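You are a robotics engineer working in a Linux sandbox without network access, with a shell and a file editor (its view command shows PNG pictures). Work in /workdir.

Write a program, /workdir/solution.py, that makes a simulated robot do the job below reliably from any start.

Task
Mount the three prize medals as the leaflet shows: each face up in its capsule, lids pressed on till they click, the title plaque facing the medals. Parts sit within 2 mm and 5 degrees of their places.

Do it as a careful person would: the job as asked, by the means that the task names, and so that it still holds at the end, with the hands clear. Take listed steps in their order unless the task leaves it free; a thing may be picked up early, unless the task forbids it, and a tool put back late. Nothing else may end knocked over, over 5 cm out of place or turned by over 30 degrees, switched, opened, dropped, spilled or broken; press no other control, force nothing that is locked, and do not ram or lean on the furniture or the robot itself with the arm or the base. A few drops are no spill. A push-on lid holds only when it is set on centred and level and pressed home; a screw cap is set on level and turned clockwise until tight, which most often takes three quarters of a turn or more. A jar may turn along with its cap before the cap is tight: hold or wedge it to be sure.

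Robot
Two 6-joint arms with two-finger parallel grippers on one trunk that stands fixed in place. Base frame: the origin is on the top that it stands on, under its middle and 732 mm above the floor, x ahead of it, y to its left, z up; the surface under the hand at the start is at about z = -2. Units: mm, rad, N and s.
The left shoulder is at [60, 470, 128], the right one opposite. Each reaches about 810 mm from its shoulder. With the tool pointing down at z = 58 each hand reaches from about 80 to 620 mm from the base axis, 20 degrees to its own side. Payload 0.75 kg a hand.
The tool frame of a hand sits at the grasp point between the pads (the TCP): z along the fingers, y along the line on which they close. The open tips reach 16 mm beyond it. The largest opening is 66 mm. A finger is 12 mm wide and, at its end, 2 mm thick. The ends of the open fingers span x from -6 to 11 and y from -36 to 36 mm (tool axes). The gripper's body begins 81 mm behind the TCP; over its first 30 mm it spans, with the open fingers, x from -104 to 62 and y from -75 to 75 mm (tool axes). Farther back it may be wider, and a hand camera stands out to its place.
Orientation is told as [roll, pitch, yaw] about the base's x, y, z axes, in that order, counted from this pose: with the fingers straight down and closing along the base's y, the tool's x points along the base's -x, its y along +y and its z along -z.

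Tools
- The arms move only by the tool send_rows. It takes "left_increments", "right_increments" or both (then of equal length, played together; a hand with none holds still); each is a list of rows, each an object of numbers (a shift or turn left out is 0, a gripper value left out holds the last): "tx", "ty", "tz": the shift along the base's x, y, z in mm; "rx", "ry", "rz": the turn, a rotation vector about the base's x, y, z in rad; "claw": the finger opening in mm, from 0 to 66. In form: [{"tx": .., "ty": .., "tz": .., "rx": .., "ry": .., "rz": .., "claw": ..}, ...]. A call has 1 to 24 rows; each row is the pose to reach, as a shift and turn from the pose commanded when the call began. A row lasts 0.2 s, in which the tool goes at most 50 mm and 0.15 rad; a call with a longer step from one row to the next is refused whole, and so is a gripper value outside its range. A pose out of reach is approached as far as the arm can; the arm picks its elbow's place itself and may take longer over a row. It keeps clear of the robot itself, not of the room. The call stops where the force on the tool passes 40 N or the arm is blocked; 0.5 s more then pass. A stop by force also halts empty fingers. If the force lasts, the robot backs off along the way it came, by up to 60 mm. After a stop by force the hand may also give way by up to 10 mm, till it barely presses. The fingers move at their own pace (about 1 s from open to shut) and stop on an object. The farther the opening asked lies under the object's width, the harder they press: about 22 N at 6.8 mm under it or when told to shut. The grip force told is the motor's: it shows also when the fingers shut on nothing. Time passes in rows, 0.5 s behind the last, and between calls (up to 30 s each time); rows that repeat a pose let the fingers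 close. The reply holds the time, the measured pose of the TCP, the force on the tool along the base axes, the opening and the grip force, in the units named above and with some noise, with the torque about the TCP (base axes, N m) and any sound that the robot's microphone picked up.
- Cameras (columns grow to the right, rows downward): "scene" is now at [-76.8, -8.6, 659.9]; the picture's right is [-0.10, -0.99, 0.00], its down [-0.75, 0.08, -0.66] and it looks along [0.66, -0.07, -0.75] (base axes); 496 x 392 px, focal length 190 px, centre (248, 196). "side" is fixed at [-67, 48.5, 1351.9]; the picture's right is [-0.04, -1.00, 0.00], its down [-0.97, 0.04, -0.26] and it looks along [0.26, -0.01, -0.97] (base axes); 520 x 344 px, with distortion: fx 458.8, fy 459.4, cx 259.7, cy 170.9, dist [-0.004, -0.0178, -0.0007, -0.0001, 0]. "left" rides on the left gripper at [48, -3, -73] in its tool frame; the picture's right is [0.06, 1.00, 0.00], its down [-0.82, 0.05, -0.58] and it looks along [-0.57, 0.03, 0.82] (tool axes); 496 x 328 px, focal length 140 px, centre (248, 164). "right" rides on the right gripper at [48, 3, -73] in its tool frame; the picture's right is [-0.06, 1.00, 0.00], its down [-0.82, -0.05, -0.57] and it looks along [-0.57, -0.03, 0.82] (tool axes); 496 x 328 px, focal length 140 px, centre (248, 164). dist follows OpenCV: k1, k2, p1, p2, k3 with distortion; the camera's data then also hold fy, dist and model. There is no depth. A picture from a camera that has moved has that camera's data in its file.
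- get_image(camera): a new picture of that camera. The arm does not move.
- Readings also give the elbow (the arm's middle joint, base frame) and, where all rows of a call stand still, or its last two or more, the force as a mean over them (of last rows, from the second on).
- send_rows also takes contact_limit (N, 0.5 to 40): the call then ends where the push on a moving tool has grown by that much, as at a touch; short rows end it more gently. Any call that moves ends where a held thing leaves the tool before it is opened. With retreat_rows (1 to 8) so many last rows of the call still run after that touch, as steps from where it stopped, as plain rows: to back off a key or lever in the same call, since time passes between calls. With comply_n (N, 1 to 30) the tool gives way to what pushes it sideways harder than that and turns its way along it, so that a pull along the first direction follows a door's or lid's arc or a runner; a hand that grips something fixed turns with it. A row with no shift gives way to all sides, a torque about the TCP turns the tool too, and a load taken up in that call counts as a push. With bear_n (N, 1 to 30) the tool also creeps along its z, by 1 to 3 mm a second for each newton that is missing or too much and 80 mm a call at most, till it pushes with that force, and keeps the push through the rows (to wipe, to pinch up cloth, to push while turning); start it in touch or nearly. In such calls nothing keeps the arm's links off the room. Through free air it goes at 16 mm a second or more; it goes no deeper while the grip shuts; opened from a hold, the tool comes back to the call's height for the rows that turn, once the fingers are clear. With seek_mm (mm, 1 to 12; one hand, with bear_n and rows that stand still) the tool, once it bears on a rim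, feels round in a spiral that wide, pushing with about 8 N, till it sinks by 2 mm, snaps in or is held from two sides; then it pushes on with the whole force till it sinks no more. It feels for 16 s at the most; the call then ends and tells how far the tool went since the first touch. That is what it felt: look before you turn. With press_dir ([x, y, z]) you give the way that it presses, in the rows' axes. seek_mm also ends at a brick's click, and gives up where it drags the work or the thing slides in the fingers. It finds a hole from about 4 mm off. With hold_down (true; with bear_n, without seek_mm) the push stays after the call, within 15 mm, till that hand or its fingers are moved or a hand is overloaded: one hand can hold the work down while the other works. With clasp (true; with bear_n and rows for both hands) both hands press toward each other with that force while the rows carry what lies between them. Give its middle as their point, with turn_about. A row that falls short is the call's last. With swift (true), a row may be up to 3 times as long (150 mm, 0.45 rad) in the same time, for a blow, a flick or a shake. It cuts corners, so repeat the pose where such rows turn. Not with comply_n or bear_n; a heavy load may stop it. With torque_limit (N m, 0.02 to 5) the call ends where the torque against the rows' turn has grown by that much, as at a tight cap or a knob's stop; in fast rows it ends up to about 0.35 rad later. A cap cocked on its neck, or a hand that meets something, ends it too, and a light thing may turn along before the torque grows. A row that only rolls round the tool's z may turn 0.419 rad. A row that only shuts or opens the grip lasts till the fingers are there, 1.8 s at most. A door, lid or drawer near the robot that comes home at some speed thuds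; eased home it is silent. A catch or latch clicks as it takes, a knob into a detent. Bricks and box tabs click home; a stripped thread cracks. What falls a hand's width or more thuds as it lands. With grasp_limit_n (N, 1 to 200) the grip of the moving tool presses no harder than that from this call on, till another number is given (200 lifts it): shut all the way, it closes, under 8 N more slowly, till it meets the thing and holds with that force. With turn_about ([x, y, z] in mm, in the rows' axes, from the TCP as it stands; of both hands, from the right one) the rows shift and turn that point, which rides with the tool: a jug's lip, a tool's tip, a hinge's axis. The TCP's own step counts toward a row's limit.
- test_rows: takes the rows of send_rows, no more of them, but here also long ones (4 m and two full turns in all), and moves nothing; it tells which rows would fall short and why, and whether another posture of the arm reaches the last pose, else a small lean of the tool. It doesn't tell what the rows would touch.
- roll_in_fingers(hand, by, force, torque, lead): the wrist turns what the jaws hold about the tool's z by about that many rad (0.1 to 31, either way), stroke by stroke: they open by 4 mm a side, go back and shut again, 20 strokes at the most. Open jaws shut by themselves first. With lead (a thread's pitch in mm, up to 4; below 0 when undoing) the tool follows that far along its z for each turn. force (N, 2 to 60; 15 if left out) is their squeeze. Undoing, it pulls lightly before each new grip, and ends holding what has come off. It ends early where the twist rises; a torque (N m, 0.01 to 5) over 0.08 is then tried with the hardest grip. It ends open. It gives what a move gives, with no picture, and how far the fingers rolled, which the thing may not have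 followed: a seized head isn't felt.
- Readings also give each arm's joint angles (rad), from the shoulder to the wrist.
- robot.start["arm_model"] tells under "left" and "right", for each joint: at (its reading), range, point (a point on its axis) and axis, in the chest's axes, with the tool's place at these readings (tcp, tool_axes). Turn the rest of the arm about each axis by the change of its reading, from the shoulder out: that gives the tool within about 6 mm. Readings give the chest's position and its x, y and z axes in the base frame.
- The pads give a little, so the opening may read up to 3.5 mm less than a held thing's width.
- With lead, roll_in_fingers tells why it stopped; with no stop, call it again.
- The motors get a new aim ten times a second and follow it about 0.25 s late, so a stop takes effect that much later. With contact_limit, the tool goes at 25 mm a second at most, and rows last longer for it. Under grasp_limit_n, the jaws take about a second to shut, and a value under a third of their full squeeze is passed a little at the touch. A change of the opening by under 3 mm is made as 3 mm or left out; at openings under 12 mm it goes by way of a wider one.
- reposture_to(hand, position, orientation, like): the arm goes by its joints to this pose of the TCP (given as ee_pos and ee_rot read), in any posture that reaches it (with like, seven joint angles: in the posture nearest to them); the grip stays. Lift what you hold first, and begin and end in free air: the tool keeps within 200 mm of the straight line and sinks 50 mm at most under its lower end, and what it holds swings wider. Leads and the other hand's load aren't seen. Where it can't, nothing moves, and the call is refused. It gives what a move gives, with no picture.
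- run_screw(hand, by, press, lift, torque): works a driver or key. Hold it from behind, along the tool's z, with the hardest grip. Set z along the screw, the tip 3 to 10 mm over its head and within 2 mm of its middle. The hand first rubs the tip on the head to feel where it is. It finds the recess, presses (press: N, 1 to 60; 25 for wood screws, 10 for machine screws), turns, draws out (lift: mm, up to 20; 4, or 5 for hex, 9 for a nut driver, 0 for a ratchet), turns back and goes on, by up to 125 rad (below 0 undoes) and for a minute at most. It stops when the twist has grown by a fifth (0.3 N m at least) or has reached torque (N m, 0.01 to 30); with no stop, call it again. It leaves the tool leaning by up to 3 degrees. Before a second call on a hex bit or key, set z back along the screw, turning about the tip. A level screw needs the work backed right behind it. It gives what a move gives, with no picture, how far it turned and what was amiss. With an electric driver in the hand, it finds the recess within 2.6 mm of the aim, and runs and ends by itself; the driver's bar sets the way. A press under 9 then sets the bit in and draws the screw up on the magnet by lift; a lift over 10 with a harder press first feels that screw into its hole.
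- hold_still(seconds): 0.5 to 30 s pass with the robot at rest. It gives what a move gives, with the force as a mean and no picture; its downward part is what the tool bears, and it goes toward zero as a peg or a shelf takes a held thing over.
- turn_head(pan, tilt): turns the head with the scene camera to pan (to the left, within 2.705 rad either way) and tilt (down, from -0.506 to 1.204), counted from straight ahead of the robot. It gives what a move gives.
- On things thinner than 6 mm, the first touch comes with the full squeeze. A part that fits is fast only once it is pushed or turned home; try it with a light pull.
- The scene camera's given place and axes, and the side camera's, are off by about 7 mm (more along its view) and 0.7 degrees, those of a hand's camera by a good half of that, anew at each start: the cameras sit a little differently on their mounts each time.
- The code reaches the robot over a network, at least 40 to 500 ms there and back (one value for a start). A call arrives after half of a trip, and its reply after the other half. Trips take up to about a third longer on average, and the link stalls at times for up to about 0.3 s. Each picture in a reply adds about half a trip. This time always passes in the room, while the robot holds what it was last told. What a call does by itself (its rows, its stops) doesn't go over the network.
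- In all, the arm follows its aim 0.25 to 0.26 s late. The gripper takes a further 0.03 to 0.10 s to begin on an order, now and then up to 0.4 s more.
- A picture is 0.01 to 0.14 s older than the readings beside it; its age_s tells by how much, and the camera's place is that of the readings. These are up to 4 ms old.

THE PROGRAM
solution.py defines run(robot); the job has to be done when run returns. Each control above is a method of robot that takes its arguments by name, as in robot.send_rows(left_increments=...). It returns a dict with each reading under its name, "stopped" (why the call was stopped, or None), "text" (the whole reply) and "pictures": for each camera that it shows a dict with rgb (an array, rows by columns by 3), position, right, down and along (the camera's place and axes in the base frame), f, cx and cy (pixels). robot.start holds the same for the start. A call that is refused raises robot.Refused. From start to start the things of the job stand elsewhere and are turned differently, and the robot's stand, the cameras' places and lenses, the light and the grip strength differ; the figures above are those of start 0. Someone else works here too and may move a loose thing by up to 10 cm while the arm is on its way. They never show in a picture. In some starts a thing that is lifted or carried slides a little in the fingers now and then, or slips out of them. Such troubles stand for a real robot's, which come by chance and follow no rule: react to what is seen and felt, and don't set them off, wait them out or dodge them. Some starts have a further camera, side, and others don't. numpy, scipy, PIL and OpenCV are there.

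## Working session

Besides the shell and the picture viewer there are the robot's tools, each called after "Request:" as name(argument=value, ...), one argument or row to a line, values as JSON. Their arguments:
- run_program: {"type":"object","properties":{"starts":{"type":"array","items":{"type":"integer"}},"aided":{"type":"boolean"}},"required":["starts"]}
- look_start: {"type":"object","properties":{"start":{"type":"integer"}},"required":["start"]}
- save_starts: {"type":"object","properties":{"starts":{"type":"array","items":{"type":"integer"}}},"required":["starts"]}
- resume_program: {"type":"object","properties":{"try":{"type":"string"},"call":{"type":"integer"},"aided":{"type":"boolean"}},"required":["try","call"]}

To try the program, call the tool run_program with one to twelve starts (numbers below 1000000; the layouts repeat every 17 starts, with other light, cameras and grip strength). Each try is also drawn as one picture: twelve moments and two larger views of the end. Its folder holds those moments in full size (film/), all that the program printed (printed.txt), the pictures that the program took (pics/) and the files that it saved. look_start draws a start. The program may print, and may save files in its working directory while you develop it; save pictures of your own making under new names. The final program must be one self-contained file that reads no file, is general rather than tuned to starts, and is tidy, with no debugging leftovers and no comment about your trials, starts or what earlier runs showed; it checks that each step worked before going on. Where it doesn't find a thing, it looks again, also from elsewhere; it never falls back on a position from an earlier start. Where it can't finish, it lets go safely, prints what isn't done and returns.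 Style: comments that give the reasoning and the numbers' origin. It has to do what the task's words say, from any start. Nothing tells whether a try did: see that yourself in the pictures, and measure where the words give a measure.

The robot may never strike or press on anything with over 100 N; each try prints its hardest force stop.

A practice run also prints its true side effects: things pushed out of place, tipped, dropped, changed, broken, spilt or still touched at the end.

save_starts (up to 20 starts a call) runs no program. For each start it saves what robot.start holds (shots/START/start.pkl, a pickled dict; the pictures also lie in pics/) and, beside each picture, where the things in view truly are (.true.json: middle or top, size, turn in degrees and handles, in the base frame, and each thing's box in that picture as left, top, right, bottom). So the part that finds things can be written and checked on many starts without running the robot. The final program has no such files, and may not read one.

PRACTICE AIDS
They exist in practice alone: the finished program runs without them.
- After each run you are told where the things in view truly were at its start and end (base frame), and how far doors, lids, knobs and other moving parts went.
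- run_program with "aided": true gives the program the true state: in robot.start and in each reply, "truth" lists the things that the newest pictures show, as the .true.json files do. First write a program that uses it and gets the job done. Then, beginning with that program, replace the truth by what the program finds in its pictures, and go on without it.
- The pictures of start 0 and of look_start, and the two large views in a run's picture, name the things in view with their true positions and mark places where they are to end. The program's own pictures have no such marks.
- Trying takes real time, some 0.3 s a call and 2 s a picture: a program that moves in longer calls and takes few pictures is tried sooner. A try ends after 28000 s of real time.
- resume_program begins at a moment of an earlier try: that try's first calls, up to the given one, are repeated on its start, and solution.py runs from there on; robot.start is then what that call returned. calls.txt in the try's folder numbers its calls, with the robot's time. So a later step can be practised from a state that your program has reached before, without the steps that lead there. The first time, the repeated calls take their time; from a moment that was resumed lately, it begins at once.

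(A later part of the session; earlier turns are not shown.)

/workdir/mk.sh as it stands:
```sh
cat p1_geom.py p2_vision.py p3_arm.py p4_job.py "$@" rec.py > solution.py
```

Request:
run_program(
  starts=[200,201,202,203,204,205,206,207,208,209,210,211],
)

```text
start 200: the program ran to its end; ended at 837 s after 465 calls; force stops 0; side effects: none; picture: runs/035_start200/film.png
truly, at the start (base frame, mm): small capsule cup middle [264.0, 352.0, 20.0], turned 69.0 degrees; bronze prize medal middle [360.0, 43.0, 23.0], turned -93.0 degrees; large capsule cup middle [295.0, 254.0, 20.0], turned 69.0 degrees; gold prize medal middle [356.0, -47.0, 23.0], turned -93.0 degrees; medium capsule cup middle [341.0, 323.0, 20.0], turned 4.0 degrees; silver prize medal middle [365.0, 138.0, 23.0], turned -93.0 degrees; title plaque middle [394.0, 257.0, 27.0], turned -93.0 degrees; small capsule lid middle [291.0, -136.0, 16.0], turned -139.0 degrees; large capsule lid middle [225.0, -246.0, 16.0], turned 147.0 degrees; medium capsule lid middle [217.0, -122.0, 16.0], turned -93.0 degrees; numbering press knob middle [251.0, -527.0, 72.0], turned to -0.0 degrees (shut 0.0, open 18.0); numbering press middle [255.0, -527.0, 40.0], turned -93.0 degrees; postage printer print key middle [528.0, -331.0, 127.0], slid to -0.0 (shut 0.0, open 3.0); library seal press lever middle [288.0, 622.0, 130.0], turned to -0.0 degrees (shut 0.0, open 26.0); postcard bundle middle [552.0, -557.0, 52.0], turned -112.0 degrees; sleeve heat sealer bar middle [587.0, 377.0, 93.0], turned to -0.0 degrees (shut 0.0, open 24.0)
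truly, at the end (base frame, mm): small capsule cup middle [243.0, 126.0, 36.0], turned 44.0 degrees; bronze prize medal middle [243.0, 126.0, 41.0], turned -94.0 degrees; large capsule cup middle [239.0, 49.0, 36.0], turned 44.0 degrees; gold prize medal middle [239.0, 48.0, 41.0], turned -93.0 degrees; medium capsule cup middle [236.0, -29.0, 36.0], turned -39.0 degrees; silver prize medal middle [235.0, -29.0, 41.0], turned -94.0 degrees; title plaque middle [289.0, 47.0, 43.0], turned -93.0 degrees; small capsule lid middle [243.0, 126.0, 42.0], turned -91.0 degrees; large capsule lid middle [239.0, 49.0, 42.0], turned 163.0 degrees; medium capsule lid middle [236.0, -29.0, 42.0], turned -91.0 degrees; numbering press knob middle [251.0, -527.0, 72.0], turned to -0.0 degrees (shut 0.0, open 18.0); library seal press lever middle [288.0, 622.0, 130.0], turned to -0.0 degrees (shut 0.0, open 26.0); numbering press middle [255.0, -527.0, 40.0], turned -93.0 degrees; library seal press seal die middle [315.0, 621.0, 56.0], slid to -0.0 (shut 0.0, open 16.0); postage printer print key middle [528.0, -331.0, 127.0], slid to -0.0 (shut 0.0, open 3.0); library seal press middle [315.0, 621.0, 47.0], turned -93.0 degrees
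truly, parts that move: numbering press knob turns from 0 (shut) to 18 (open) degrees: -0 at the start, -0 to -0 on the way, -0 at the end; postage printer print key slides from 0 (shut) to 3 (open) mm: -0 at the start, -0 to -0 on the way, -0 at the end; library seal press lever turns from 0 (shut) to 26 (open) degrees: -0 at the start, -0 to -0 on the way, -0 at the end; sleeve heat sealer bar turns from 0 (shut) to 24 (open) degrees: -0 at the start, -0 to -0 on the way, -0 at the end; library seal press seal die slides from 0 (shut) to 16 (open) mm: -0 at the start, -0 to -0 on the way, -0 at the end; desk right top drawer slides from 0 (shut) to 360 (open) mm: 0 at the start, 0 to 0 on the way, 0 at the end
All three medals and the plaque are mounted.

start 201: the program ran to its end; ended at 655 s after 415 calls; force stops 0; side effects: none; picture: runs/035_start201/film.png
truly, at the start (base frame, mm): small capsule cup middle [174.0, 216.0, 14.0], turned 161.0 degrees; bronze prize medal middle [347.0, -70.0, 24.0], turned -97.0 degrees; large capsule cup middle [263.0, 111.0, 21.0], turned 1.0 degrees; gold prize medal middle [336.0, -159.0, 24.0], turned -97.0 degrees; medium capsule cup middle [389.0, 230.0, 21.0], turned -109.0 degrees; silver prize medal middle [358.0, 24.0, 24.0], turned -97.0 degrees; title plaque middle [394.0, 141.0, 28.0], turned -97.0 degrees; small capsule lid middle [289.0, -238.0, 17.0], turned 53.0 degrees; large capsule lid middle [139.0, -255.0, 17.0], turned 18.0 degrees; medium capsule lid middle [279.0, -318.0, 17.0], turned -127.0 degrees; medal board middle [282.0, -63.0, 10.0], turned -97.0 degrees; medal stand middle [237.0, -57.0, 25.0], turned -97.0 degrees; medal leaflet middle [556.0, -102.0, 131.0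], turned -94.0 degrees; sleeve heat sealer bar middle [595.0, 248.0, 94.0], turned to -0.0 degrees (shut 0.0, open 24.0); library seal press lever middle [313.0, 513.0, 131.0], turned to -0.0 degrees (shut 0.0, open 26.0); sleeve heat sealer middle [584.0, 250.0, 36.0], turned -97.0 degrees
truly, at the end (base frame, mm): small capsule cup middle [235.0, 19.0, 37.0], turned -140.0 degrees; bronze prize medal middle [235.0, 19.0, 42.0], turned -95.0 degrees; large capsule cup middle [227.0, -55.0, 37.0], turned 1.0 degrees; gold prize medal middle [226.0, -55.0, 42.0], turned -97.0 degrees; medium capsule cup middle [218.0, -133.0, 37.0], turned -173.0 degrees; silver prize medal middle [218.0, -134.0, 42.0], turned -97.0 degrees; title plaque middle [275.0, -60.0, 44.0], turned -96.0 degrees; small capsule lid middle [235.0, 19.0, 43.0], turned 86.0 degrees; large capsule lid middle [227.0, -55.0, 43.0], turned 22.0 degrees; medium capsule lid middle [218.0, -133.0, 43.0], turned -102.0 degrees; library seal press lever middle [313.0, 513.0, 131.0], turned to -0.0 degrees (shut 0.0, open 26.0); library seal press seal die middle [340.0, 510.0, 57.0], slid to -0.0 (shut 0.0, open 16.0); postage printer print key middle [489.0, -454.0, 128.0], slid to -0.0 (shut 0.0, open 3.0); library seal press middle [340.0, 510.0, 48.0], turned -97.0 degrees; numbering press knob middle [201.0, -632.0, 73.0], turned to -0.0 degrees (shut 0.0, open 18.0); postage printer middle [502.0, -456.0, 61.0], turned -97.0 degrees
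truly, parts that move: sleeve heat sealer bar turns from 0 (shut) to 24 (open) degrees: -0 at the start, -0 to -0 on the way, -0 at the end; library seal press lever turns from 0 (shut) to 26 (open) degrees: -0 at the start, -0 to -0 on the way, -0 at the end; library seal press seal die slides from 0 (shut) to 16 (open) mm: -0 at the start, -0 to -0 on the way, -0 at the end; postage printer print key slides from 0 (shut) to 3 (open) mm: -0 at the start, -0 to -0 on the way, -0 at the end; numbering press knob turns from 0 (shut) to 18 (open) degrees: -0 at the start, -0 to -0 on the way, -0 at the end; hole punch lever turns from 0 (shut) to 20 (open) degrees: -0 at the start, -0 to -0 on the way, -0 at the end; desk right top drawer slides from 0 (shut) to 360 (open) mm: 0 at the start, 0 to 0 on the way, 0 at the end
All three medals and the plaque are mounted.

start 202: the program ran to its end; ended at 656 s after 396 calls; force stops 0; side effects: none; picture: runs/035_start202/film.png
truly, at the start (base frame, mm): small capsule cup middle [399.0, 243.0, 18.0], turned -88.0 degrees; bronze prize medal middle [351.0, -71.0, 25.0], turned -96.0 degrees; large capsule cup middle [280.0, 95.0, 22.0], turned 82.0 degrees; gold prize medal middle [341.0, -161.0, 25.0], turned -96.0 degrees; medium capsule cup middle [322.0, 176.0, 22.0], turned 71.0 degrees; silver prize medal middle [361.0, 23.0, 25.0], turned -96.0 degrees; title plaque middle [398.0, 140.0, 30.0], turned -96.0 degrees; small capsule lid middle [326.0, -251.0, 18.0], turned -71.0 degrees; large capsule lid middle [148.0, -344.0, 18.0], turned 175.0 degrees; medium capsule lid middle [324.0, -365.0, 18.0], turned 56.0 degrees; medal stand middle [242.0, -59.0, 27.0], turned -96.0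 degrees; medal board middle [286.0, -64.0, 12.0], turned -96.0 degrees; medal leaflet middle [528.0, -125.0, 132.0], turned -95.0 degrees; sleeve heat sealer bar middle [597.0, 248.0, 96.0], turned to -0.0 degrees (shut 0.0, open 24.0); sleeve heat sealer middle [586.0, 250.0, 38.0], turned -96.0 degrees; library seal press lever middle [314.0, 512.0, 132.0], turned to -0.0 degrees (shut 0.0, open 26.0)
truly, at the end (base frame, mm): small capsule cup middle [399.0, 243.0, 18.0], turned -88.0 degrees; bronze prize medal middle [351.0, -71.0, 25.0], turned -96.0 degrees; large capsule cup middle [231.0, -57.0, 38.0], turned 69.0 degrees; gold prize medal middle [230.0, -57.0, 44.0], turned -97.0 degrees; medium capsule cup middle [223.0, -135.0, 38.0], turned 15.0 degrees; silver prize medal middle [222.0, -136.0, 44.0], turned -95.0 degrees; title plaque middle [280.0, -62.0, 46.0], turned -96.0 degrees; small capsule lid middle [326.0, -251.0, 18.0], turned -71.0 degrees; large capsule lid middle [231.0, -57.0, 45.0], turned -170.0 degrees; medium capsule lid middle [223.0, -135.0, 45.0], turned 81.0 degrees; library seal press lever middle [314.0, 512.0, 132.0], turned to -0.0 degrees (shut 0.0, open 26.0); library seal press seal die middle [341.0, 509.0, 58.0], slid to -0.0 (shut 0.0, open 16.0); postage printer print key middle [495.0, -455.0, 130.0], slid to -0.0 (shut 0.0, open 3.0); library seal press middle [341.0, 509.0, 50.0], turned -96.0 degrees; numbering press knob middle [207.0, -634.0, 75.0], turned to -0.0 degrees (shut 0.0, open 18.0); postage printer middle [508.0, -456.0, 62.0], turned -96.0 degrees
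truly, parts that move: sleeve heat sealer bar turns from 0 (shut) to 24 (open) degrees: -0 at the start, -0 to -0 on the way, -0 at the end; library seal press lever turns from 0 (shut) to 26 (open) degrees: -0 at the start, -0 to -0 on the way, -0 at the end; library seal press seal die slides from 0 (shut) to 16 (open) mm: -0 at the start, -0 to -0 on the way, -0 at the end; postage printer print key slides from 0 (shut) to 3 (open) mm: -0 at the start, -0 to -0 on the way, -0 at the end; numbering press knob turns from 0 (shut) to 18 (open) degrees: -0 at the start, -0 to -0 on the way, -0 at the end; hole punch lever turns from 0 (shut) to 20 (open) degrees: -0 at the start, -0 to -0 on the way, -0 at the end; desk right top drawer slides from 0 (shut) to 360 (open) mm: 30.3 at the start, 30.3 to 30.3 on the way, 30.3 at the end
small cup: it is not to be found
Not done: small cup, small medal, small lid, small capsule

start 203: the program ran to its end; ended at 919 s after 473 calls; force stops 0; side effects: none; picture: runs/035_start203/film.png
truly, at the start (base frame, mm): small capsule cup middle [146.0, 311.0, 14.0], turned -157.0 degrees; bronze prize medal middle [374.0, 68.0, 21.0], turned -83.0 degrees; large capsule cup middle [245.0, 244.0, 18.0], turned 100.0 degrees; gold prize medal middle [385.0, -21.0, 21.0], turned -83.0 degrees; medium capsule cup middle [295.0, 364.0, 18.0], turned -118.0 degrees; silver prize medal middle [363.0, 162.0, 21.0], turned -83.0 degrees; title plaque middle [372.0, 284.0, 26.0], turned -83.0 degrees; small capsule lid middle [390.0, -177.0, 14.0], turned 45.0 degrees; large capsule lid middle [243.0, -228.0, 14.0], turned 119.0 degrees; medium capsule lid middle [310.0, -124.0, 14.0], turned 99.0 degrees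; numbering press knob middle [363.0, -512.0, 71.0], turned to -0.0 degrees (shut 0.0, open 18.0); numbering press middle [367.0, -512.0, 39.0], turned -83.0 degrees; sleeve heat sealer bar middle [541.0, 436.0, 92.0], turned to -0.0 degrees (shut 0.0, open 24.0); sleeve heat sealer middle [530.0, 434.0, 34.0], turned -83.0 degrees; postage printer print key middle [603.0, -272.0, 126.0], slid to -0.0 (shut 0.0, open 3.0); picture postcard middle [667.0, 531.0, 304.0], turned -83.0 degrees
truly, at the end (base frame, mm): small capsule cup middle [246.0, 130.0, 34.0], turned 176.0 degrees; bronze prize medal middle [246.0, 130.0, 40.0], turned -84.0 degrees; large capsule cup middle [255.0, 53.0, 34.0], turned 83.0 degrees; gold prize medal middle [255.0, 53.0, 40.0], turned -83.0 degrees; medium capsule cup middle [264.0, -23.0, 34.0], turned -173.0 degrees; silver prize medal middle [264.0, -23.0, 40.0], turned -83.0 degrees; title plaque middle [304.0, 59.0, 42.0], turned -83.0 degrees; small capsule lid middle [246.0, 130.0, 41.0], turned 107.0 degrees; large capsule lid middle [255.0, 53.0, 41.0], turned 136.0 degrees; medium capsule lid middle [264.0, -23.0, 41.0], turned 110.0 degrees; numbering press knob middle [363.0, -512.0, 71.0], turned to -0.0 degrees (shut 0.0, open 18.0); library seal press lever middle [206.0, 627.0, 128.0], turned to -0.0 degrees (shut 0.0, open 26.0); numbering press middle [367.0, -512.0, 39.0], turned -83.0 degrees; library seal press seal die middle [232.0, 630.0, 55.0], slid to -0.0 (shut 0.0, open 16.0); sleeve heat sealer bar middle [541.0, 436.0, 92.0], turned to -0.0 degrees (shut 0.0, open 24.0); library seal press middle [232.0, 630.0, 46.0], turned -83.0 degrees
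truly, parts that move: numbering press knob turns from 0 (shut) to 18 (open) degrees: -0 at the start, -0 to -0 on the way, -0 at the end; sleeve heat sealer bar turns from 0 (shut) to 24 (open) degrees: -0 at the start, -0 to -0 on the way, -0 at the end; postage printer print key slides from 0 (shut) to 3 (open) mm: -0 at the start, -0 to -0 on the way, -0 at the end; library seal press lever turns from 0 (shut) to 26 (open) degrees: -0 at the start, -0 to -0 on the way, -0 at the end; library seal press seal die slides from 0 (shut) to 16 (open) mm: -0 at the start, -0 to -0 on the way, -0 at the end; desk right top drawer slides from 0 (shut) to 360 (open) mm: 0 at the start, 0 to 0 on the way, 0 at the end
All three medals and the plaque are mounted.

start 204: the program ran to its end; ended at 917 s after 475 calls; force stops 0; side effects: none; picture: runs/035_start204/film.png
truly, at the start (base frame, mm): small capsule cup middle [248.0, 296.0, 20.0], turned -15.0 degrees; bronze prize medal middle [383.0, 2.0, 23.0], turned -96.0 degrees; large capsule cup middle [267.0, 190.0, 20.0], turned -96.0 degrees; gold prize medal middle [374.0, -87.0, 23.0], turned -96.0 degrees; medium capsule cup middle [316.0, 295.0, 20.0], turned -161.0 degrees; silver prize medal middle [393.0, 97.0, 23.0], turned -96.0 degrees; title plaque middle [428.0, 214.0, 28.0], turned -96.0 degrees; small capsule lid middle [381.0, -193.0, 16.0], turned 84.0 degrees; large capsule lid middle [161.0, -301.0, 10.0], turned -45.0 degrees; medium capsule lid middle [169.0, -154.0, 13.0], turned -169.0 degrees; medal stand middle [274.0, 13.0, 25.0], turned -96.0 degrees; medal board middle [319.0, 9.0, 10.0], turned -96.0 degrees; library seal press lever middle [342.0, 585.0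, 130.0], turned to -0.0 degrees (shut 0.0, open 26.0); library seal press seal die middle [369.0, 582.0, 56.0], slid to -0.0 (shut 0.0, open 16.0); library seal press middle [369.0, 582.0, 48.0], turned -96.0 degrees; medal leaflet middle [584.0, -15.0, 130.0], turned -100.0 degrees
truly, at the end (base frame, mm): small capsule cup middle [271.0, 91.0, 36.0], turned -27.0 degrees; bronze prize medal middle [271.0, 90.0, 42.0], turned -98.0 degrees; large capsule cup middle [263.0, 14.0, 36.0], turned -116.0 degrees; gold prize medal middle [262.0, 14.0, 42.0], turned -96.0 degrees; medium capsule cup middle [255.0, -62.0, 36.0], turned 164.0 degrees; silver prize medal middle [255.0, -62.0, 42.0], turned -96.0 degrees; title plaque middle [312.0, 10.0, 44.0], turned -96.0 degrees; small capsule lid middle [271.0, 91.0, 43.0], turned 105.0 degrees; large capsule lid middle [263.0, 14.0, 43.0], turned -46.0 degrees; medium capsule lid middle [255.0, -62.0, 43.0], turned 141.0 degrees; library seal press lever middle [342.0, 585.0, 130.0], turned to -0.0 degrees (shut 0.0, open 26.0); numbering press knob middle [244.0, -562.0, 73.0], turned to -0.0 degrees (shut 0.0, open 18.0); library seal press seal die middle [369.0, 582.0, 56.0], slid to -0.0 (shut 0.0, open 16.0); numbering press middle [248.0, -562.0, 41.0], turned -96.0 degrees; postage printer print key middle [531.0, -380.0, 128.0], slid to -0.0 (shut 0.0, open 3.0); library seal press middle [369.0, 582.0, 48.0], turned -96.0 degrees
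truly, parts that move: library seal press lever turns from 0 (shut) to 26 (open) degrees: -0 at the start, -0 to -0 on the way, -0 at the end; library seal press seal die slides from 0 (shut) to 16 (open) mm: -0 at the start, -0 to -0 on the way, -0 at the end; numbering press knob turns from 0 (shut) to 18 (open) degrees: -0 at the start, -0 to -0 on the way, -0 at the end; postage printer print key slides from 0 (shut) to 3 (open) mm: -0 at the start, -0 to -0 on the way, -0 at the end; sleeve heat sealer bar turns from 0 (shut) to 24 (open) degrees: -0 at the start, -0 to -0 on the way, -0 at the end; desk right top drawer slides from 0 (shut) to 360 (open) mm: 0 at the start, 0 to 0 on the way, 0 at the end
All three medals and the plaque are mounted.

start 205: the program ran to its end; ended at 718 s after 422 calls; force stops 0; side effects: none; picture: runs/035_start205/film.png
truly, at the start (base frame, mm): small capsule cup middle [173.0, 211.0, 6.0], turned -27.0 degrees; bronze prize medal middle [371.0, -68.0, 16.0], turned -92.0 degrees; large capsule cup middle [331.0, 191.0, 13.0], turned -10.0 degrees; gold prize medal middle [368.0, -158.0, 16.0], turned -92.0 degrees; medium capsule cup middle [253.0, 256.0, 9.0], turned -89.0 degrees; silver prize medal middle [374.0, 27.0, 16.0], turned -92.0 degrees; title plaque middle [401.0, 146.0, 21.0], turned -92.0 degrees; small capsule lid middle [332.0, -234.0, 9.0], turned 131.0 degrees; large capsule lid middle [204.0, -383.0, 6.0], turned 56.0 degrees; medium capsule lid middle [170.0, -241.0, 7.0], turned 43.0 degrees; postage printer print key middle [546.0, -439.0, 121.0], slid to -0.0 (shut 0.0, open 3.0); library seal press lever middle [288.0, 510.0, 124.0], turned to -0.0 degrees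 (shut 0.0, open 26.0); postage printer middle [558.0, -439.0, 53.0], turned -92.0 degrees; sleeve heat sealer bar middle [591.0, 270.0, 87.0], turned to -0.0 degrees (shut 0.0, open 24.0); numbering press knob middle [273.0, -640.0, 66.0], turned to -0.0 degrees (shut 0.0, open 18.0); library seal press seal die middle [315.0, 509.0, 50.0], slid to -0.0 (shut 0.0, open 16.0)
truly, at the end (base frame, mm): small capsule cup middle [252.0, 12.0, 29.0], turned 18.0 degrees; bronze prize medal middle [253.0, 12.0, 35.0], turned -92.0 degrees; large capsule cup middle [250.0, -64.0, 29.0], turned -34.0 degrees; gold prize medal middle [250.0, -64.0, 35.0], turned -91.0 degrees; medium capsule cup middle [248.0, -142.0, 29.0], turned -99.0 degrees; silver prize medal middle [248.0, -143.0, 35.0], turned -92.0 degrees; title plaque middle [300.0, -65.0, 37.0], turned -92.0 degrees; small capsule lid middle [252.0, 12.0, 36.0], turned 156.0 degrees; large capsule lid middle [250.0, -64.0, 36.0], turned 61.0 degrees; medium capsule lid middle [248.0, -142.0, 36.0], turned -38.0 degrees; library seal press lever middle [288.0, 510.0, 124.0], turned to -0.0 degrees (shut 0.0, open 26.0); library seal press seal die middle [315.0, 509.0, 50.0], slid to -0.0 (shut 0.0, open 16.0); library seal press middle [315.0, 509.0, 41.0], turned -92.0 degrees; numbering press knob middle [273.0, -640.0, 66.0], turned to -0.0 degrees (shut 0.0, open 18.0); postage printer print key middle [546.0, -439.0, 121.0], slid to -0.0 (shut 0.0, open 3.0); numbering press middle [277.0, -640.0, 34.0], turned -92.0 degrees
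truly, parts that move: postage printer print key slides from 0 (shut) to 3 (open) mm: -0 at the start, -0 to -0 on the way, -0 at the end; library seal press lever turns from 0 (shut) to 26 (open) degrees: -0 at the start, -0 to -0 on the way, -0 at the end; sleeve heat sealer bar turns from 0 (shut) to 24 (open) degrees: -0 at the start, -0 to -0 on the way, -0 at the end; numbering press knob turns from 0 (shut) to 18 (open) degrees: -0 at the start, -0 to -0 on the way, -0 at the end; library seal press seal die slides from 0 (shut) to 16 (open) mm: -0 at the start, -0 to -0 on the way, -0 at the end; hole punch lever turns from 0 (shut) to 20 (open) degrees: -0 at the start, -0 to -0 on the way, -0 at the end; coin counting bank zero key slides from 0 (shut) to 3 (open) mm: -0 at the start, -0 to -0 on the way, -0 at the end; desk right top drawer slides from 0 (shut) to 360 (open) mm: 0 at the start, 0 to 0 on the way, 0 at the end
All three medals and the plaque are mounted.

start 206: the program ran to its end; ended at 955 s after 594 calls; force stops 0; side effects: none; picture: runs/035_start206/film.png
truly, at the start (base frame, mm): small capsule cup middle [229.0, 273.0, 13.0], turned 105.0 degrees; bronze prize medal middle [366.0, 5.0, 16.0], turned -94.0 degrees; large capsule cup middle [316.0, 286.0, 13.0], turned -2.0 degrees; gold prize medal middle [360.0, -85.0, 16.0], turned -94.0 degrees; medium capsule cup middle [458.0, 245.0, 7.0], turned 172.0 degrees; silver prize medal middle [372.0, 100.0, 16.0], turned -94.0 degrees; title plaque middle [402.0, 218.0, 20.0], turned -94.0 degrees; small capsule lid middle [359.0, -220.0, 9.0], turned 61.0 degrees; large capsule lid middle [226.0, -302.0, 7.0], turned 83.0 degrees; medium capsule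 lid middle [158.0, -167.0, 6.0], turned 179.0 degrees; medal stand middle [256.0, 12.0, 17.0], turned -94.0 degrees; medal board middle [301.0, 9.0, 2.0], turned -94.0 degrees; medal leaflet middle [556.0, -55.0, 123.0], turned -97.0 degrees; sleeve heat sealer bar middle [597.0, 336.0, 87.0], turned to -0.0 degrees (shut 0.0, open 24.0); library seal press lever middle [301.0, 585.0, 123.0], turned to -0.0 degrees (shut 0.0, open 26.0); sleeve heat sealer middle [586.0, 337.0, 28.0], turned -94.0 degrees
truly, at the end (base frame, mm): small capsule cup middle [251.0, 90.0, 29.0], turned 88.0 degrees; bronze prize medal middle [251.0, 91.0, 34.0], turned -94.0 degrees; large capsule cup middle [245.0, 13.0, 29.0], turned -35.0 degrees; gold prize medal middle [245.0, 12.0, 34.0], turned -94.0 degrees; medium capsule cup middle [240.0, -65.0, 29.0], turned 121.0 degrees; silver prize medal middle [240.0, -65.0, 34.0], turned -95.0 degrees; title plaque middle [295.0, 11.0, 36.0], turned -93.0 degrees; small capsule lid middle [251.0, 90.0, 35.0], turned 88.0 degrees; large capsule lid middle [245.0, 13.0, 35.0], turned 166.0 degrees; medium capsule lid middle [240.0, -65.0, 35.0], turned 130.0 degrees; library seal press lever middle [301.0, 585.0, 123.0], turned to -0.0 degrees (shut 0.0, open 26.0); numbering press knob middle [250.0, -564.0, 65.0], turned to -0.0 degrees (shut 0.0, open 18.0); library seal press seal die middle [328.0, 584.0, 49.0], slid to -0.0 (shut 0.0, open 16.0); numbering press middle [254.0, -564.0, 33.0], turned -94.0 degrees; postage printer print key middle [529.0, -371.0, 120.0], slid to -0.0 (shut 0.0, open 3.0); library seal press middle [328.0, 584.0, 40.0], turned -94.0 degrees
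truly, parts that move: sleeve heat sealer bar turns from 0 (shut) to 24 (open) degrees: -0 at the start, -0 to -0 on the way, -0 at the end; library seal press lever turns from 0 (shut) to 26 (open) degrees: -0 at the start, -0 to -0 on the way, -0 at the end; library seal press seal die slides from 0 (shut) to 16 (open) mm: -0 at the start, -0 to -0 on the way, -0 at the end; numbering press knob turns from 0 (shut) to 18 (open) degrees: -0 at the start, -0 to -0 on the way, -0 at the end; postage printer print key slides from 0 (shut) to 3 (open) mm: -0 at the start, -0 to -0 on the way, -0 at the end; desk right top drawer slides from 0 (shut) to 360 (open) mm: 0 at the start, 0 to 0 on the way, 0 at the end
All three medals and the plaque are mounted.

start 207: the program ran to its end; ended at 1233 s after 649 calls; force stops 0; side effects: none; picture: runs/035_start207/film.png
truly, at the start (base frame, mm): small capsule cup middle [418.0, 278.0, 9.0], turned 48.0 degrees; bronze prize medal middle [366.0, 32.0, 18.0], turned -85.0 degrees; large capsule cup middle [298.0, 247.0, 15.0], turned 95.0 degrees; gold prize medal middle [373.0, -58.0, 18.0], turned -85.0 degrees; medium capsule cup middle [326.0, 335.0, 15.0], turned -46.0 degrees; silver prize medal middle [358.0, 127.0, 18.0], turned -85.0 degrees; title plaque middle [371.0, 248.0, 23.0], turned -85.0 degrees; small capsule lid middle [411.0, -169.0, 11.0], turned -179.0 degrees; large capsule lid middle [214.0, -286.0, 8.0], turned 76.0 degrees; medium capsule lid middle [311.0, -292.0, 8.0], turned 14.0 degrees; numbering press knob middle [332.0, -548.0, 68.0], turned to -0.0 degrees (shut 0.0, open 18.0); numbering press middle [336.0, -547.0, 36.0], turned -85.0 degrees; postage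 printer print key middle [580.0, -317.0, 123.0], slid to -0.0 (shut 0.0, open 3.0); postcard bundle middle [634.0, -538.0, 48.0], turned -104.0 degrees; postcard bundle middle [623.0, -529.0, 26.0], turned -78.0 degrees; postage printer middle [593.0, -316.0, 55.0], turned -85.0 degrees
truly, at the end (base frame, mm): small capsule cup middle [240.0, 99.0, 31.0], turned -73.0 degrees; bronze prize medal middle [239.0, 99.0, 37.0], turned -86.0 degrees; large capsule cup middle [246.0, 22.0, 31.0], turned 50.0 degrees; gold prize medal middle [246.0, 21.0, 37.0], turned -85.0 degrees; medium capsule cup middle [252.0, -56.0, 31.0], turned 128.0 degrees; silver prize medal middle [252.0, -56.0, 37.0], turned -85.0 degrees; title plaque middle [294.0, 27.0, 39.0], turned -85.0 degrees; small capsule lid middle [240.0, 99.0, 38.0], turned -160.0 degrees; large capsule lid middle [246.0, 22.0, 38.0], turned 71.0 degrees; medium capsule lid middle [252.0, -56.0, 38.0], turned -63.0 degrees; library seal press lever middle [219.0, 597.0, 125.0], turned to -0.0 degrees (shut 0.0, open 26.0); numbering press knob middle [332.0, -548.0, 68.0], turned to -0.0 degrees (shut 0.0, open 18.0); library seal press seal die middle [246.0, 599.0, 51.0], slid to -0.0 (shut 0.0, open 16.0); numbering press middle [336.0, -547.0, 36.0], turned -85.0 degrees; library seal press middle [246.0, 599.0, 43.0], turned -85.0 degrees; sleeve heat sealer bar middle [547.0, 393.0, 89.0], turned to -0.0 degrees (shut 0.0, open 24.0)
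truly, parts that move: numbering press knob turns from 0 (shut) to 18 (open) degrees: -0 at the start, -0 to -0 on the way, -0 at the end; postage printer print key slides from 0 (shut) to 3 (open) mm: -0 at the start, -0 to -0 on the way, -0 at the end; library seal press lever turns from 0 (shut) to 26 (open) degrees: -0 at the start, -0 to -0 on the way, -0 at the end; library seal press seal die slides from 0 (shut) to 16 (open) mm: -0 at the start, -0 to -0 on the way, -0 at the end; sleeve heat sealer bar turns from 0 (shut) to 24 (open) degrees: -0 at the start, -0 to -0 on the way, -0 at the end; desk right top drawer slides from 0 (shut) to 360 (open) mm: 66.8 at the start, 66.8 to 66.8 on the way, 66.8 at the end
All three medals and the plaque are mounted.

start 208: the program ran to its end; ended at 1214 s after 695 calls; force stops 0; side effects: none; picture: runs/035_start208/film.png
truly, at the start (base frame, mm): small capsule cup middle [447.0, 216.0, 21.0], turned -8.0 degrees; bronze prize medal middle [383.0, -4.0, 24.0], turned -91.0 degrees; large capsule cup middle [300.0, 188.0, 21.0], turned 31.0 degrees; gold prize medal middle [381.0, -94.0, 24.0], turned -91.0 degrees; medium capsule cup middle [328.0, 267.0, 21.0], turned -106.0 degrees; silver prize medal middle [386.0, 91.0, 24.0], turned -91.0 degrees; title plaque middle [412.0, 210.0, 28.0], turned -91.0 degrees; small capsule lid middle [405.0, -198.0, 17.0], turned 82.0 degrees; large capsule lid middle [265.0, -308.0, 17.0], turned -89.0 degrees; medium capsule lid middle [173.0, -177.0, 11.0], turned -148.0 degrees; medal stand middle [273.0, -2.0, 25.0], turned -91.0 degrees; medal board middle [318.0, -3.0, 10.0], turned -91.0 degrees; medal leaflet middle [586.0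, -49.0, 131.0], turned -95.0 degrees; library seal press lever middle [297.0, 573.0, 131.0], turned to -0.0 degrees (shut 0.0, open 26.0); sleeve heat sealer bar middle [601.0, 335.0, 95.0], turned to -0.0 degrees (shut 0.0, open 24.0); picture postcard middle [727.0, -78.0, 307.0], turned -91.0 degrees
truly, at the end (base frame, mm): small capsule cup middle [264.0, 74.0, 37.0], turned -73.0 degrees; bronze prize medal middle [264.0, 73.0, 42.0], turned -90.0 degrees; large capsule cup middle [262.0, -1.0, 37.0], turned 18.0 degrees; gold prize medal middle [263.0, -2.0, 42.0], turned -93.0 degrees; medium capsule cup middle [260.0, -80.0, 37.0], turned -127.0 degrees; silver prize medal middle [260.0, -80.0, 42.0], turned -91.0 degrees; title plaque middle [343.0, -15.0, 14.0], turned -87.0 degrees; small capsule lid middle [264.0, 74.0, 43.0], turned 98.0 degrees; large capsule lid middle [262.0, -1.0, 43.0], turned -61.0 degrees; medium capsule lid middle [260.0, -80.0, 43.0], turned 179.0 degrees; library seal press lever middle [297.0, 573.0, 131.0], turned to -0.0 degrees (shut 0.0, open 26.0); numbering press knob middle [288.0, -577.0, 73.0], turned to -0.0 degrees (shut 0.0, open 18.0); library seal press seal die middle [324.0, 572.0, 57.0], slid to -0.0 (shut 0.0, open 16.0); library seal press middle [324.0, 572.0, 48.0], turned -91.0 degrees; numbering press middle [292.0, -577.0, 41.0], turned -91.0 degrees; postage printer print key middle [560.0, -374.0, 128.0], slid to -0.0 (shut 0.0, open 3.0)
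truly, parts that move: library seal press lever turns from 0 (shut) to 26 (open) degrees: -0 at the start, -0 to -0 on the way, -0 at the end; sleeve heat sealer bar turns from 0 (shut) to 24 (open) degrees: -0 at the start, -0 to -0 on the way, -0 at the end; library seal press seal die slides from 0 (shut) to 16 (open) mm: -0 at the start, -0 to -0 on the way, -0 at the end; numbering press knob turns from 0 (shut) to 18 (open) degrees: -0 at the start, -0 to -0 on the way, -0 at the end; postage printer print key slides from 0 (shut) to 3 (open) mm: -0 at the start, -0 to -0 on the way, -0 at the end; coin counting bank zero key slides from 0 (shut) to 3 (open) mm: -0 at the start, -0 to -0 on the way, -0 at the end; desk right top drawer slides from 0 (shut) to 360 (open) mm: 0 at the start, 0 to 0 on the way, 0 at the end
title plaque: it is not to be found
Not done: title plaque

start 209: the program ran to its end; ended at 756 s after 512 calls; force stops 0; side effects: none; picture: runs/035_start209/film.png
truly, at the start (base frame, mm): small capsule cup middle [232.0, 197.0, 20.0], turned 96.0 degrees; bronze prize medal middle [400.0, -92.0, 23.0], turned -90.0 degrees; large capsule cup middle [254.0, 124.0, 20.0], turned -170.0 degrees; gold prize medal middle [400.0, -182.0, 23.0], turned -90.0 degrees; medium capsule cup middle [415.0, 206.0, 20.0], turned -2.0 degrees; silver prize medal middle [399.0, 3.0, 23.0], turned -90.0 degrees; title plaque middle [421.0, 123.0, 27.0], turned -90.0 degrees; small capsule lid middle [392.0, -342.0, 16.0], turned -51.0 degrees; large capsule lid middle [245.0, -370.0, 16.0], turned 61.0 degrees; medium capsule lid middle [266.0, -266.0, 16.0], turned -90.0 degrees; medal stand middle [290.0, -93.0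, 24.0], turned -90.0 degrees; medal board middle [335.0, -93.0, 9.0], turned -90.0 degrees; medal leaflet middle [596.0, -158.0, 130.0], turned -88.0 degrees; library seal press lever middle [294.0, 482.0, 130.0], turned to -0.0 degrees (shut 0.0, open 26.0); sleeve heat sealer bar middle [606.0, 254.0, 93.0], turned to -0.0 degrees (shut 0.0, open 24.0); sleeve heat sealer middle [595.0, 254.0, 35.0], turned -90.0 degrees
truly, at the end (base frame, mm): small capsule cup middle [278.0, -17.0, 36.0], turned 89.0 degrees; bronze prize medal middle [278.0, -18.0, 41.0], turned -88.0 degrees; large capsule cup middle [279.0, -93.0, 36.0], turned -179.0 degrees; gold prize medal middle [279.0, -94.0, 41.0], turned -90.0 degrees; medium capsule cup middle [280.0, -171.0, 36.0], turned -67.0 degrees; silver prize medal middle [279.0, -172.0, 41.0], turned -90.0 degrees; title plaque middle [436.0, -4.0, 13.0], turned -55.0 degrees; small capsule lid middle [278.0, -17.0, 42.0], turned -9.0 degrees; large capsule lid middle [279.0, -93.0, 42.0], turned 93.0 degrees; medium capsule lid middle [280.0, -171.0, 42.0], turned -81.0 degrees; library seal press lever middle [294.0, 482.0, 130.0], turned to -0.0 degrees (shut 0.0, open 26.0); library seal press seal die middle [321.0, 482.0, 56.0], slid to -0.0 (shut 0.0, open 16.0); library seal press middle [321.0, 482.0, 47.0], turned -90.0 degrees; numbering press knob middle [324.0, -668.0, 72.0], turned to -0.0 degrees (shut 0.0, open 18.0); coin counting bank zero key middle [531.0, 539.0, 77.0], slid to -0.0 (shut 0.0, open 3.0); postage printer print key middle [589.0, -456.0, 127.0], slid to -0.0 (shut 0.0, open 3.0)
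truly, parts that move: library seal press lever turns from 0 (shut) to 26 (open) degrees: -0 at the start, -0 to -0 on the way, -0 at the end; sleeve heat sealer bar turns from 0 (shut) to 24 (open) degrees: -0 at the start, -0 to -0 on the way, -0 at the end; library seal press seal die slides from 0 (shut) to 16 (open) mm: -0 at the start, -0 to -0 on the way, -0 at the end; hole punch lever turns from 0 (shut) to 20 (open) degrees: -0 at the start, -0 to -0 on the way, -0 at the end; numbering press knob turns from 0 (shut) to 18 (open) degrees: -0 at the start, -0 to -0 on the way, -0 at the end; coin counting bank zero key slides from 0 (shut) to 3 (open) mm: -0 at the start, -0 to -0 on the way, -0 at the end; postage printer print key slides from 0 (shut) to 3 (open) mm: -0 at the start, -0 to -0 on the way, -0 at the end; desk right top drawer slides from 0 (shut) to 360 (open) mm: 0 at the start, 0 to 0 on the way, 0 at the end
title plaque: it is not to be found
Not done: title plaque

start 210: the program ran to its end; ended at 690 s after 454 calls; force stops 0; side effects: none; picture: runs/035_start210/film.png
truly, at the start (base frame, mm): small capsule cup middle [287.0, 221.0, 17.0], turned 75.0 degrees; bronze prize medal middle [398.0, -2.0, 20.0], turned -95.0 degrees; large capsule cup middle [362.0, 283.0, 17.0], turned 108.0 degrees; gold prize medal middle [389.0, -92.0, 20.0], turned -95.0 degrees; medium capsule cup middle [456.0, 297.0, 17.0], turned 98.0 degrees; silver prize medal middle [407.0, 92.0, 20.0], turned -95.0 degrees; title plaque middle [441.0, 209.0, 25.0], turned -95.0 degrees; small capsule lid middle [414.0, -204.0, 13.0], turned 114.0 degrees; large capsule lid middle [262.0, -341.0, -1.0], turned 96.0 degrees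; medium capsule lid middle [216.0, -156.0, 13.0], turned 141.0 degrees; medal stand middle [288.0, 8.0, 22.0], turned -95.0 degrees; medal board middle [333.0, 4.0, 7.0], turned -95.0 degrees; medal leaflet middle [592.0, -28.0, 127.0], turned -99.0 degrees; library seal press lever middle [352.0, 580.0, 128.0], turned to -0.0 degrees (shut 0.0, open 26.0); sleeve heat sealer bar middle [639.0, 321.0, 91.0], turned to -0.0 degrees (shut 0.0, open 24.0); library seal press seal die middle [379.0, 577.0, 54.0], slid to -0.0 (shut 0.0, open 16.0)
truly, at the end (base frame, mm): small capsule cup middle [285.0, 86.0, 33.0], turned 62.0 degrees; bronze prize medal middle [284.0, 86.0, 39.0], turned -97.0 degrees; large capsule cup middle [279.0, 10.0, 33.0], turned 81.0 degrees; gold prize medal middle [278.0, 10.0, 39.0], turned -96.0 degrees; medium capsule cup middle [270.0, -69.0, 33.0], turned 53.0 degrees; silver prize medal middle [270.0, -68.0, 39.0], turned -96.0 degrees; title plaque middle [327.0, 5.0, 41.0], turned -95.0 degrees; small capsule lid middle [285.0, 86.0, 40.0], turned 145.0 degrees; large capsule lid middle [279.0, 10.0, 40.0], turned 132.0 degrees; medium capsule lid middle [270.0, -69.0, 40.0], turned 139.0 degrees; library seal press lever middle [352.0, 580.0, 128.0], turned to -0.0 degrees (shut 0.0, open 26.0); numbering press knob middle [263.0, -567.0, 70.0], turned to -0.0 degrees (shut 0.0, open 18.0); library seal press seal die middle [379.0, 577.0, 54.0], slid to -0.0 (shut 0.0, open 16.0); numbering press middle [267.0, -567.0, 38.0], turned -95.0 degrees; postage printer print key middle [548.0, -383.0, 125.0], slid to -0.0 (shut 0.0, open 3.0); library seal press middle [379.0, 577.0, 45.0], turned -95.0 degrees
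truly, parts that move: library seal press lever turns from 0 (shut) to 26 (open) degrees: -0 at the start, -0 to -0 on the way, -0 at the end; sleeve heat sealer bar turns from 0 (shut) to 24 (open) degrees: -0 at the start, -0 to -0 on the way, -0 at the end; library seal press seal die slides from 0 (shut) to 16 (open) mm: -0 at the start, -0 to -0 on the way, -0 at the end; numbering press knob turns from 0 (shut) to 18 (open) degrees: -0 at the start, -0 to -0 on the way, -0 at the end; postage printer print key slides from 0 (shut) to 3 (open) mm: -0 at the start, -0 to -0 on the way, -0 at the end; hole punch lever turns from 0 (shut) to 20 (open) degrees: -0 at the start, -0 to -0 on the way, -0 at the end; desk right top drawer slides from 0 (shut) to 360 (open) mm: 54.6 at the start, 54.6 to 54.6 on the way, 54.6 at the end
All three medals and the plaque are mounted.

start 211: the program ran to its end; ended at 757 s after 454 calls; force stops 0; side effects: none; picture: runs/035_start211/film.png
truly, at the start (base frame, mm): small capsule cup middle [250.0, 349.0, 20.0], turned -164.0 degrees; bronze prize medal middle [378.0, 68.0, 23.0], turned -86.0 degrees; large capsule cup middle [182.0, 324.0, 20.0], turned -20.0 degrees; gold prize medal middle [384.0, -22.0, 23.0], turned -86.0 degrees; medium capsule cup middle [174.0, -17.0, 13.0], turned -6.0 degrees; silver prize medal middle [371.0, 163.0, 23.0], turned -86.0 degrees; title plaque middle [385.0, 284.0, 28.0], turned -86.0 degrees; small capsule lid middle [406.0, -151.0, 16.0], turned 166.0 degrees; large capsule lid middle [172.0, -173.0, 2.0], turned 85.0 degrees; medium capsule lid middle [367.0, -236.0, 16.0], turned -64.0 degrees; numbering press knob middle [340.0, -512.0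, 73.0], turned to -0.0 degrees (shut 0.0, open 18.0); numbering press middle [343.0, -511.0, 41.0], turned -86.0 degrees; postage printer print key middle [590.0, -283.0, 128.0], slid to -0.0 (shut 0.0, open 3.0); postcard bundle middle [642.0, -505.0, 53.0], turned -105.0 degrees; postcard bundle middle [630.0, -495.0, 31.0], turned -79.0 degrees; postcard bundle middle [636.0, -500.0, 9.0], turned -96.0 degrees
truly, at the end (base frame, mm): small capsule cup middle [252.0, 136.0, 36.0], turned 173.0 degrees; bronze prize medal middle [252.0, 136.0, 42.0], turned -83.0 degrees; large capsule cup middle [258.0, 60.0, 36.0], turned -38.0 degrees; gold prize medal middle [258.0, 59.0, 42.0], turned -86.0 degrees; medium capsule cup middle [263.0, -19.0, 36.0], turned -31.0 degrees; silver prize medal middle [263.0, -19.0, 42.0], turned -86.0 degrees; title plaque middle [307.0, 64.0, 44.0], turned -86.0 degrees; small capsule lid middle [252.0, 136.0, 43.0], turned -137.0 degrees; large capsule lid middle [258.0, 60.0, 43.0], turned 110.0 degrees; medium capsule lid middle [263.0, -19.0, 43.0], turned -36.0 degrees; numbering press knob middle [340.0, -512.0, 73.0], turned to -0.0 degrees (shut 0.0, open 18.0); library seal press lever middle [235.0, 634.0, 130.0], turned to -0.0 degrees (shut 0.0, open 26.0); numbering press middle [343.0, -511.0, 41.0], turned -86.0 degrees; library seal press seal die middle [262.0, 636.0, 56.0], slid to -0.0 (shut 0.0, open 16.0); library seal press middle [262.0, 636.0, 48.0], turned -86.0 degrees; sleeve heat sealer bar middle [562.0, 427.0, 94.0], turned to -0.0 degrees (shut 0.0, open 24.0)
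truly, parts that move: numbering press knob turns from 0 (shut) to 18 (open) degrees: -0 at the start, -0 to -0 on the way, -0 at the end; postage printer print key slides from 0 (shut) to 3 (open) mm: -0 at the start, -0 to -0 on the way, -0 at the end; library seal press lever turns from 0 (shut) to 26 (open) degrees: -0 at the start, -0 to -0 on the way, -0 at the end; library seal press seal die slides from 0 (shut) to 16 (open) mm: -0 at the start, -0 to -0 on the way, -0 at the end; sleeve heat sealer bar turns from 0 (shut) to 24 (open) degrees: -0 at the start, -0 to -0 on the way, -0 at the end; desk right top drawer slides from 0 (shut) to 360 (open) mm: 0 at the start, 0 to 0 on the way, 0 at the end
All three medals and the plaque are mounted.
```

```bash
cd /workdir; mkdir -p keep && for s in 202 208 209; do cp -r runs/035_start$s keep/; done; tail -3 runs/035_start208/calls.txt | cut -c1-250; for s in 208 209; do echo == $s; grep -nE "stop|thud|left the|heard" runs/035_start$s/calls.txt | cut -c1-60,200-330 | tail -8; ls runs/035_start$s/pics/*.png | wc -l; done
```

```text
693 1208.8 s send_rows
694 1209.1 s get_image
695 1213.7 s send_rows
== 208
247
== 209
186
```

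```bash
cd /workdir && ls runs/035_start208; cat runs/035_start208/pics/$(ls runs/035_start208/pics | grep json | tail -1) | tr -d ' \n' | cut -c1-400; echo; cat > pl.py <<'E'
# python3 pl.py RUN from to step : montage of raw pictures
import sys,glob,json,cv2,numpy as np
F=sorted(glob.glob('runs/%s/pics/*.png'%sys.argv[1]),key=lambda f:int(f.split('/')[-1].split('_')[0]))
idx=eval(sys.argv[2]); I=[]
for i in idx:
    im=cv2.imread(F[i])[::-1,::-1][10:300,70:426].copy(); cv2.putText(im,'%d %s'%(i,F[i].split('/')[-1][:-4]),(4,14),0,.5,(255,255,0)); I.append(cv2.resize(im,None,fx=float(sys.argv[3]),fy=float(sys.argv[3]),interpolation=cv2.INTER_AREA))
n=int(sys.argv[4]); I+=[I[0]*0]*(-len(I)%n)
cv2.imwrite('v/a.png',np.vstack([np.hstack(I[i:i+n]) for i in range(0,len(I),n)]))
E
python3 pl.py 035_start209 "range(134,146)" 0.8 4; cp v/a.png v/b.png;  python3 pl.py 035_start208 "range(122,204,4)" 0.55 7
```

```text
calls.txt
film
film.png
pics
printed.txt
solution.py
{"position":[240.7,-123.3,175.6],"right":[-0.8879,0.4599,-0.0109],"down":[0.3786,0.7441,0.5504],"along":[0.2614,0.4846,-0.8348],"f":140.5,"cx":248.0,"cy":164.0,"age_s":0.123}
```

View /workdir/v/b.png

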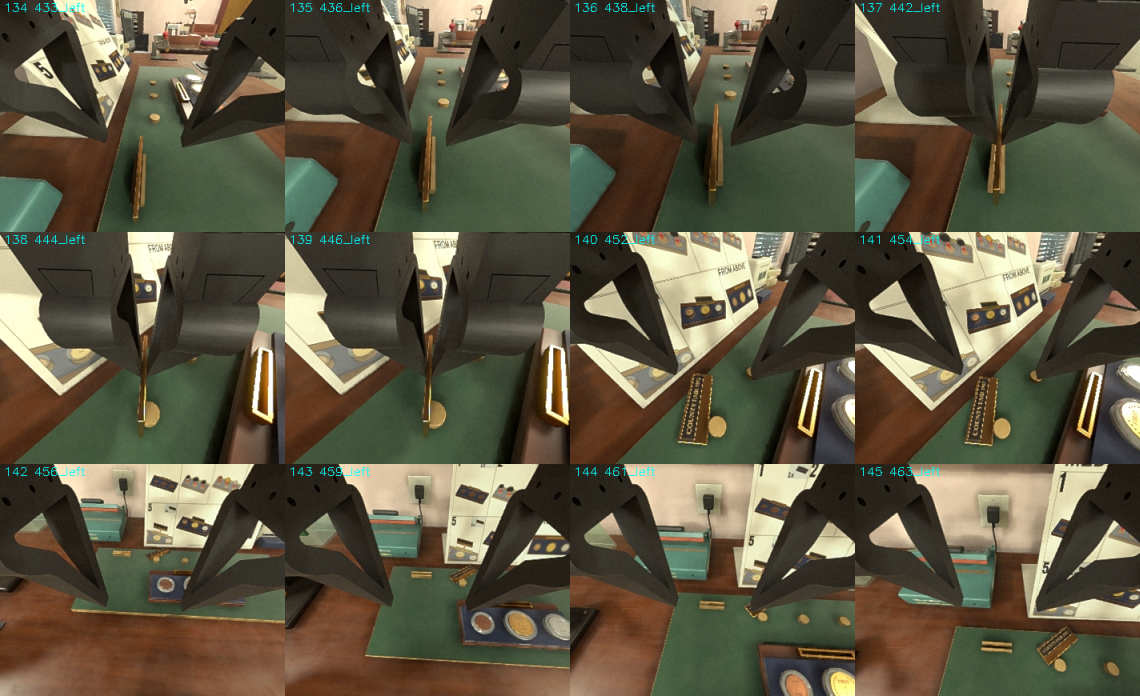

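View /workdir/v/a.png

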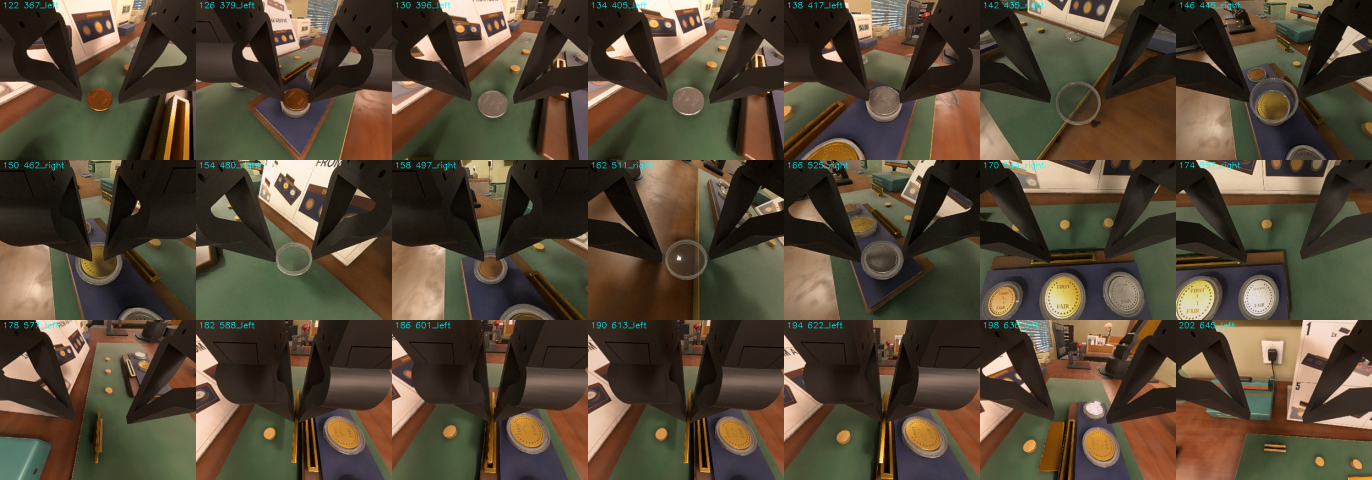

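```bash
cd /workdir && sed -i 's/\[10:300,70:426\]/[eval(sys.argv[5]) if len(sys.argv)>5 else np.s_[10:300,70:426]]/' pl.py && python3 pl.py 035_start208 "range(181,199)" 1.3 9 "np.s_[90:250,190:310]"; sed -n '578,640p' runs/035_start208/calls.txt | awk '{printf "%s%s ", $1, substr($4,1,1)}'; ./mk.sh
```

```text
578s 579s 580r 581r 582s 583s 584s 585g 586s 587g 588s 589g 590s 591g 592s 593g 594s 595s 596g 597s 598g 599s 600g 601s 602g 603s 604g 605s 606g 607s 608g 609s 610g 611s 612g 613t 614s 615g 616s 617s 618g 619s 620g 621s 622g 623s 624g 625s 626g 627t 628s 629g 630s 631s 632g 633s 634g 635s 636g 637s 638g 639s 640s 
```

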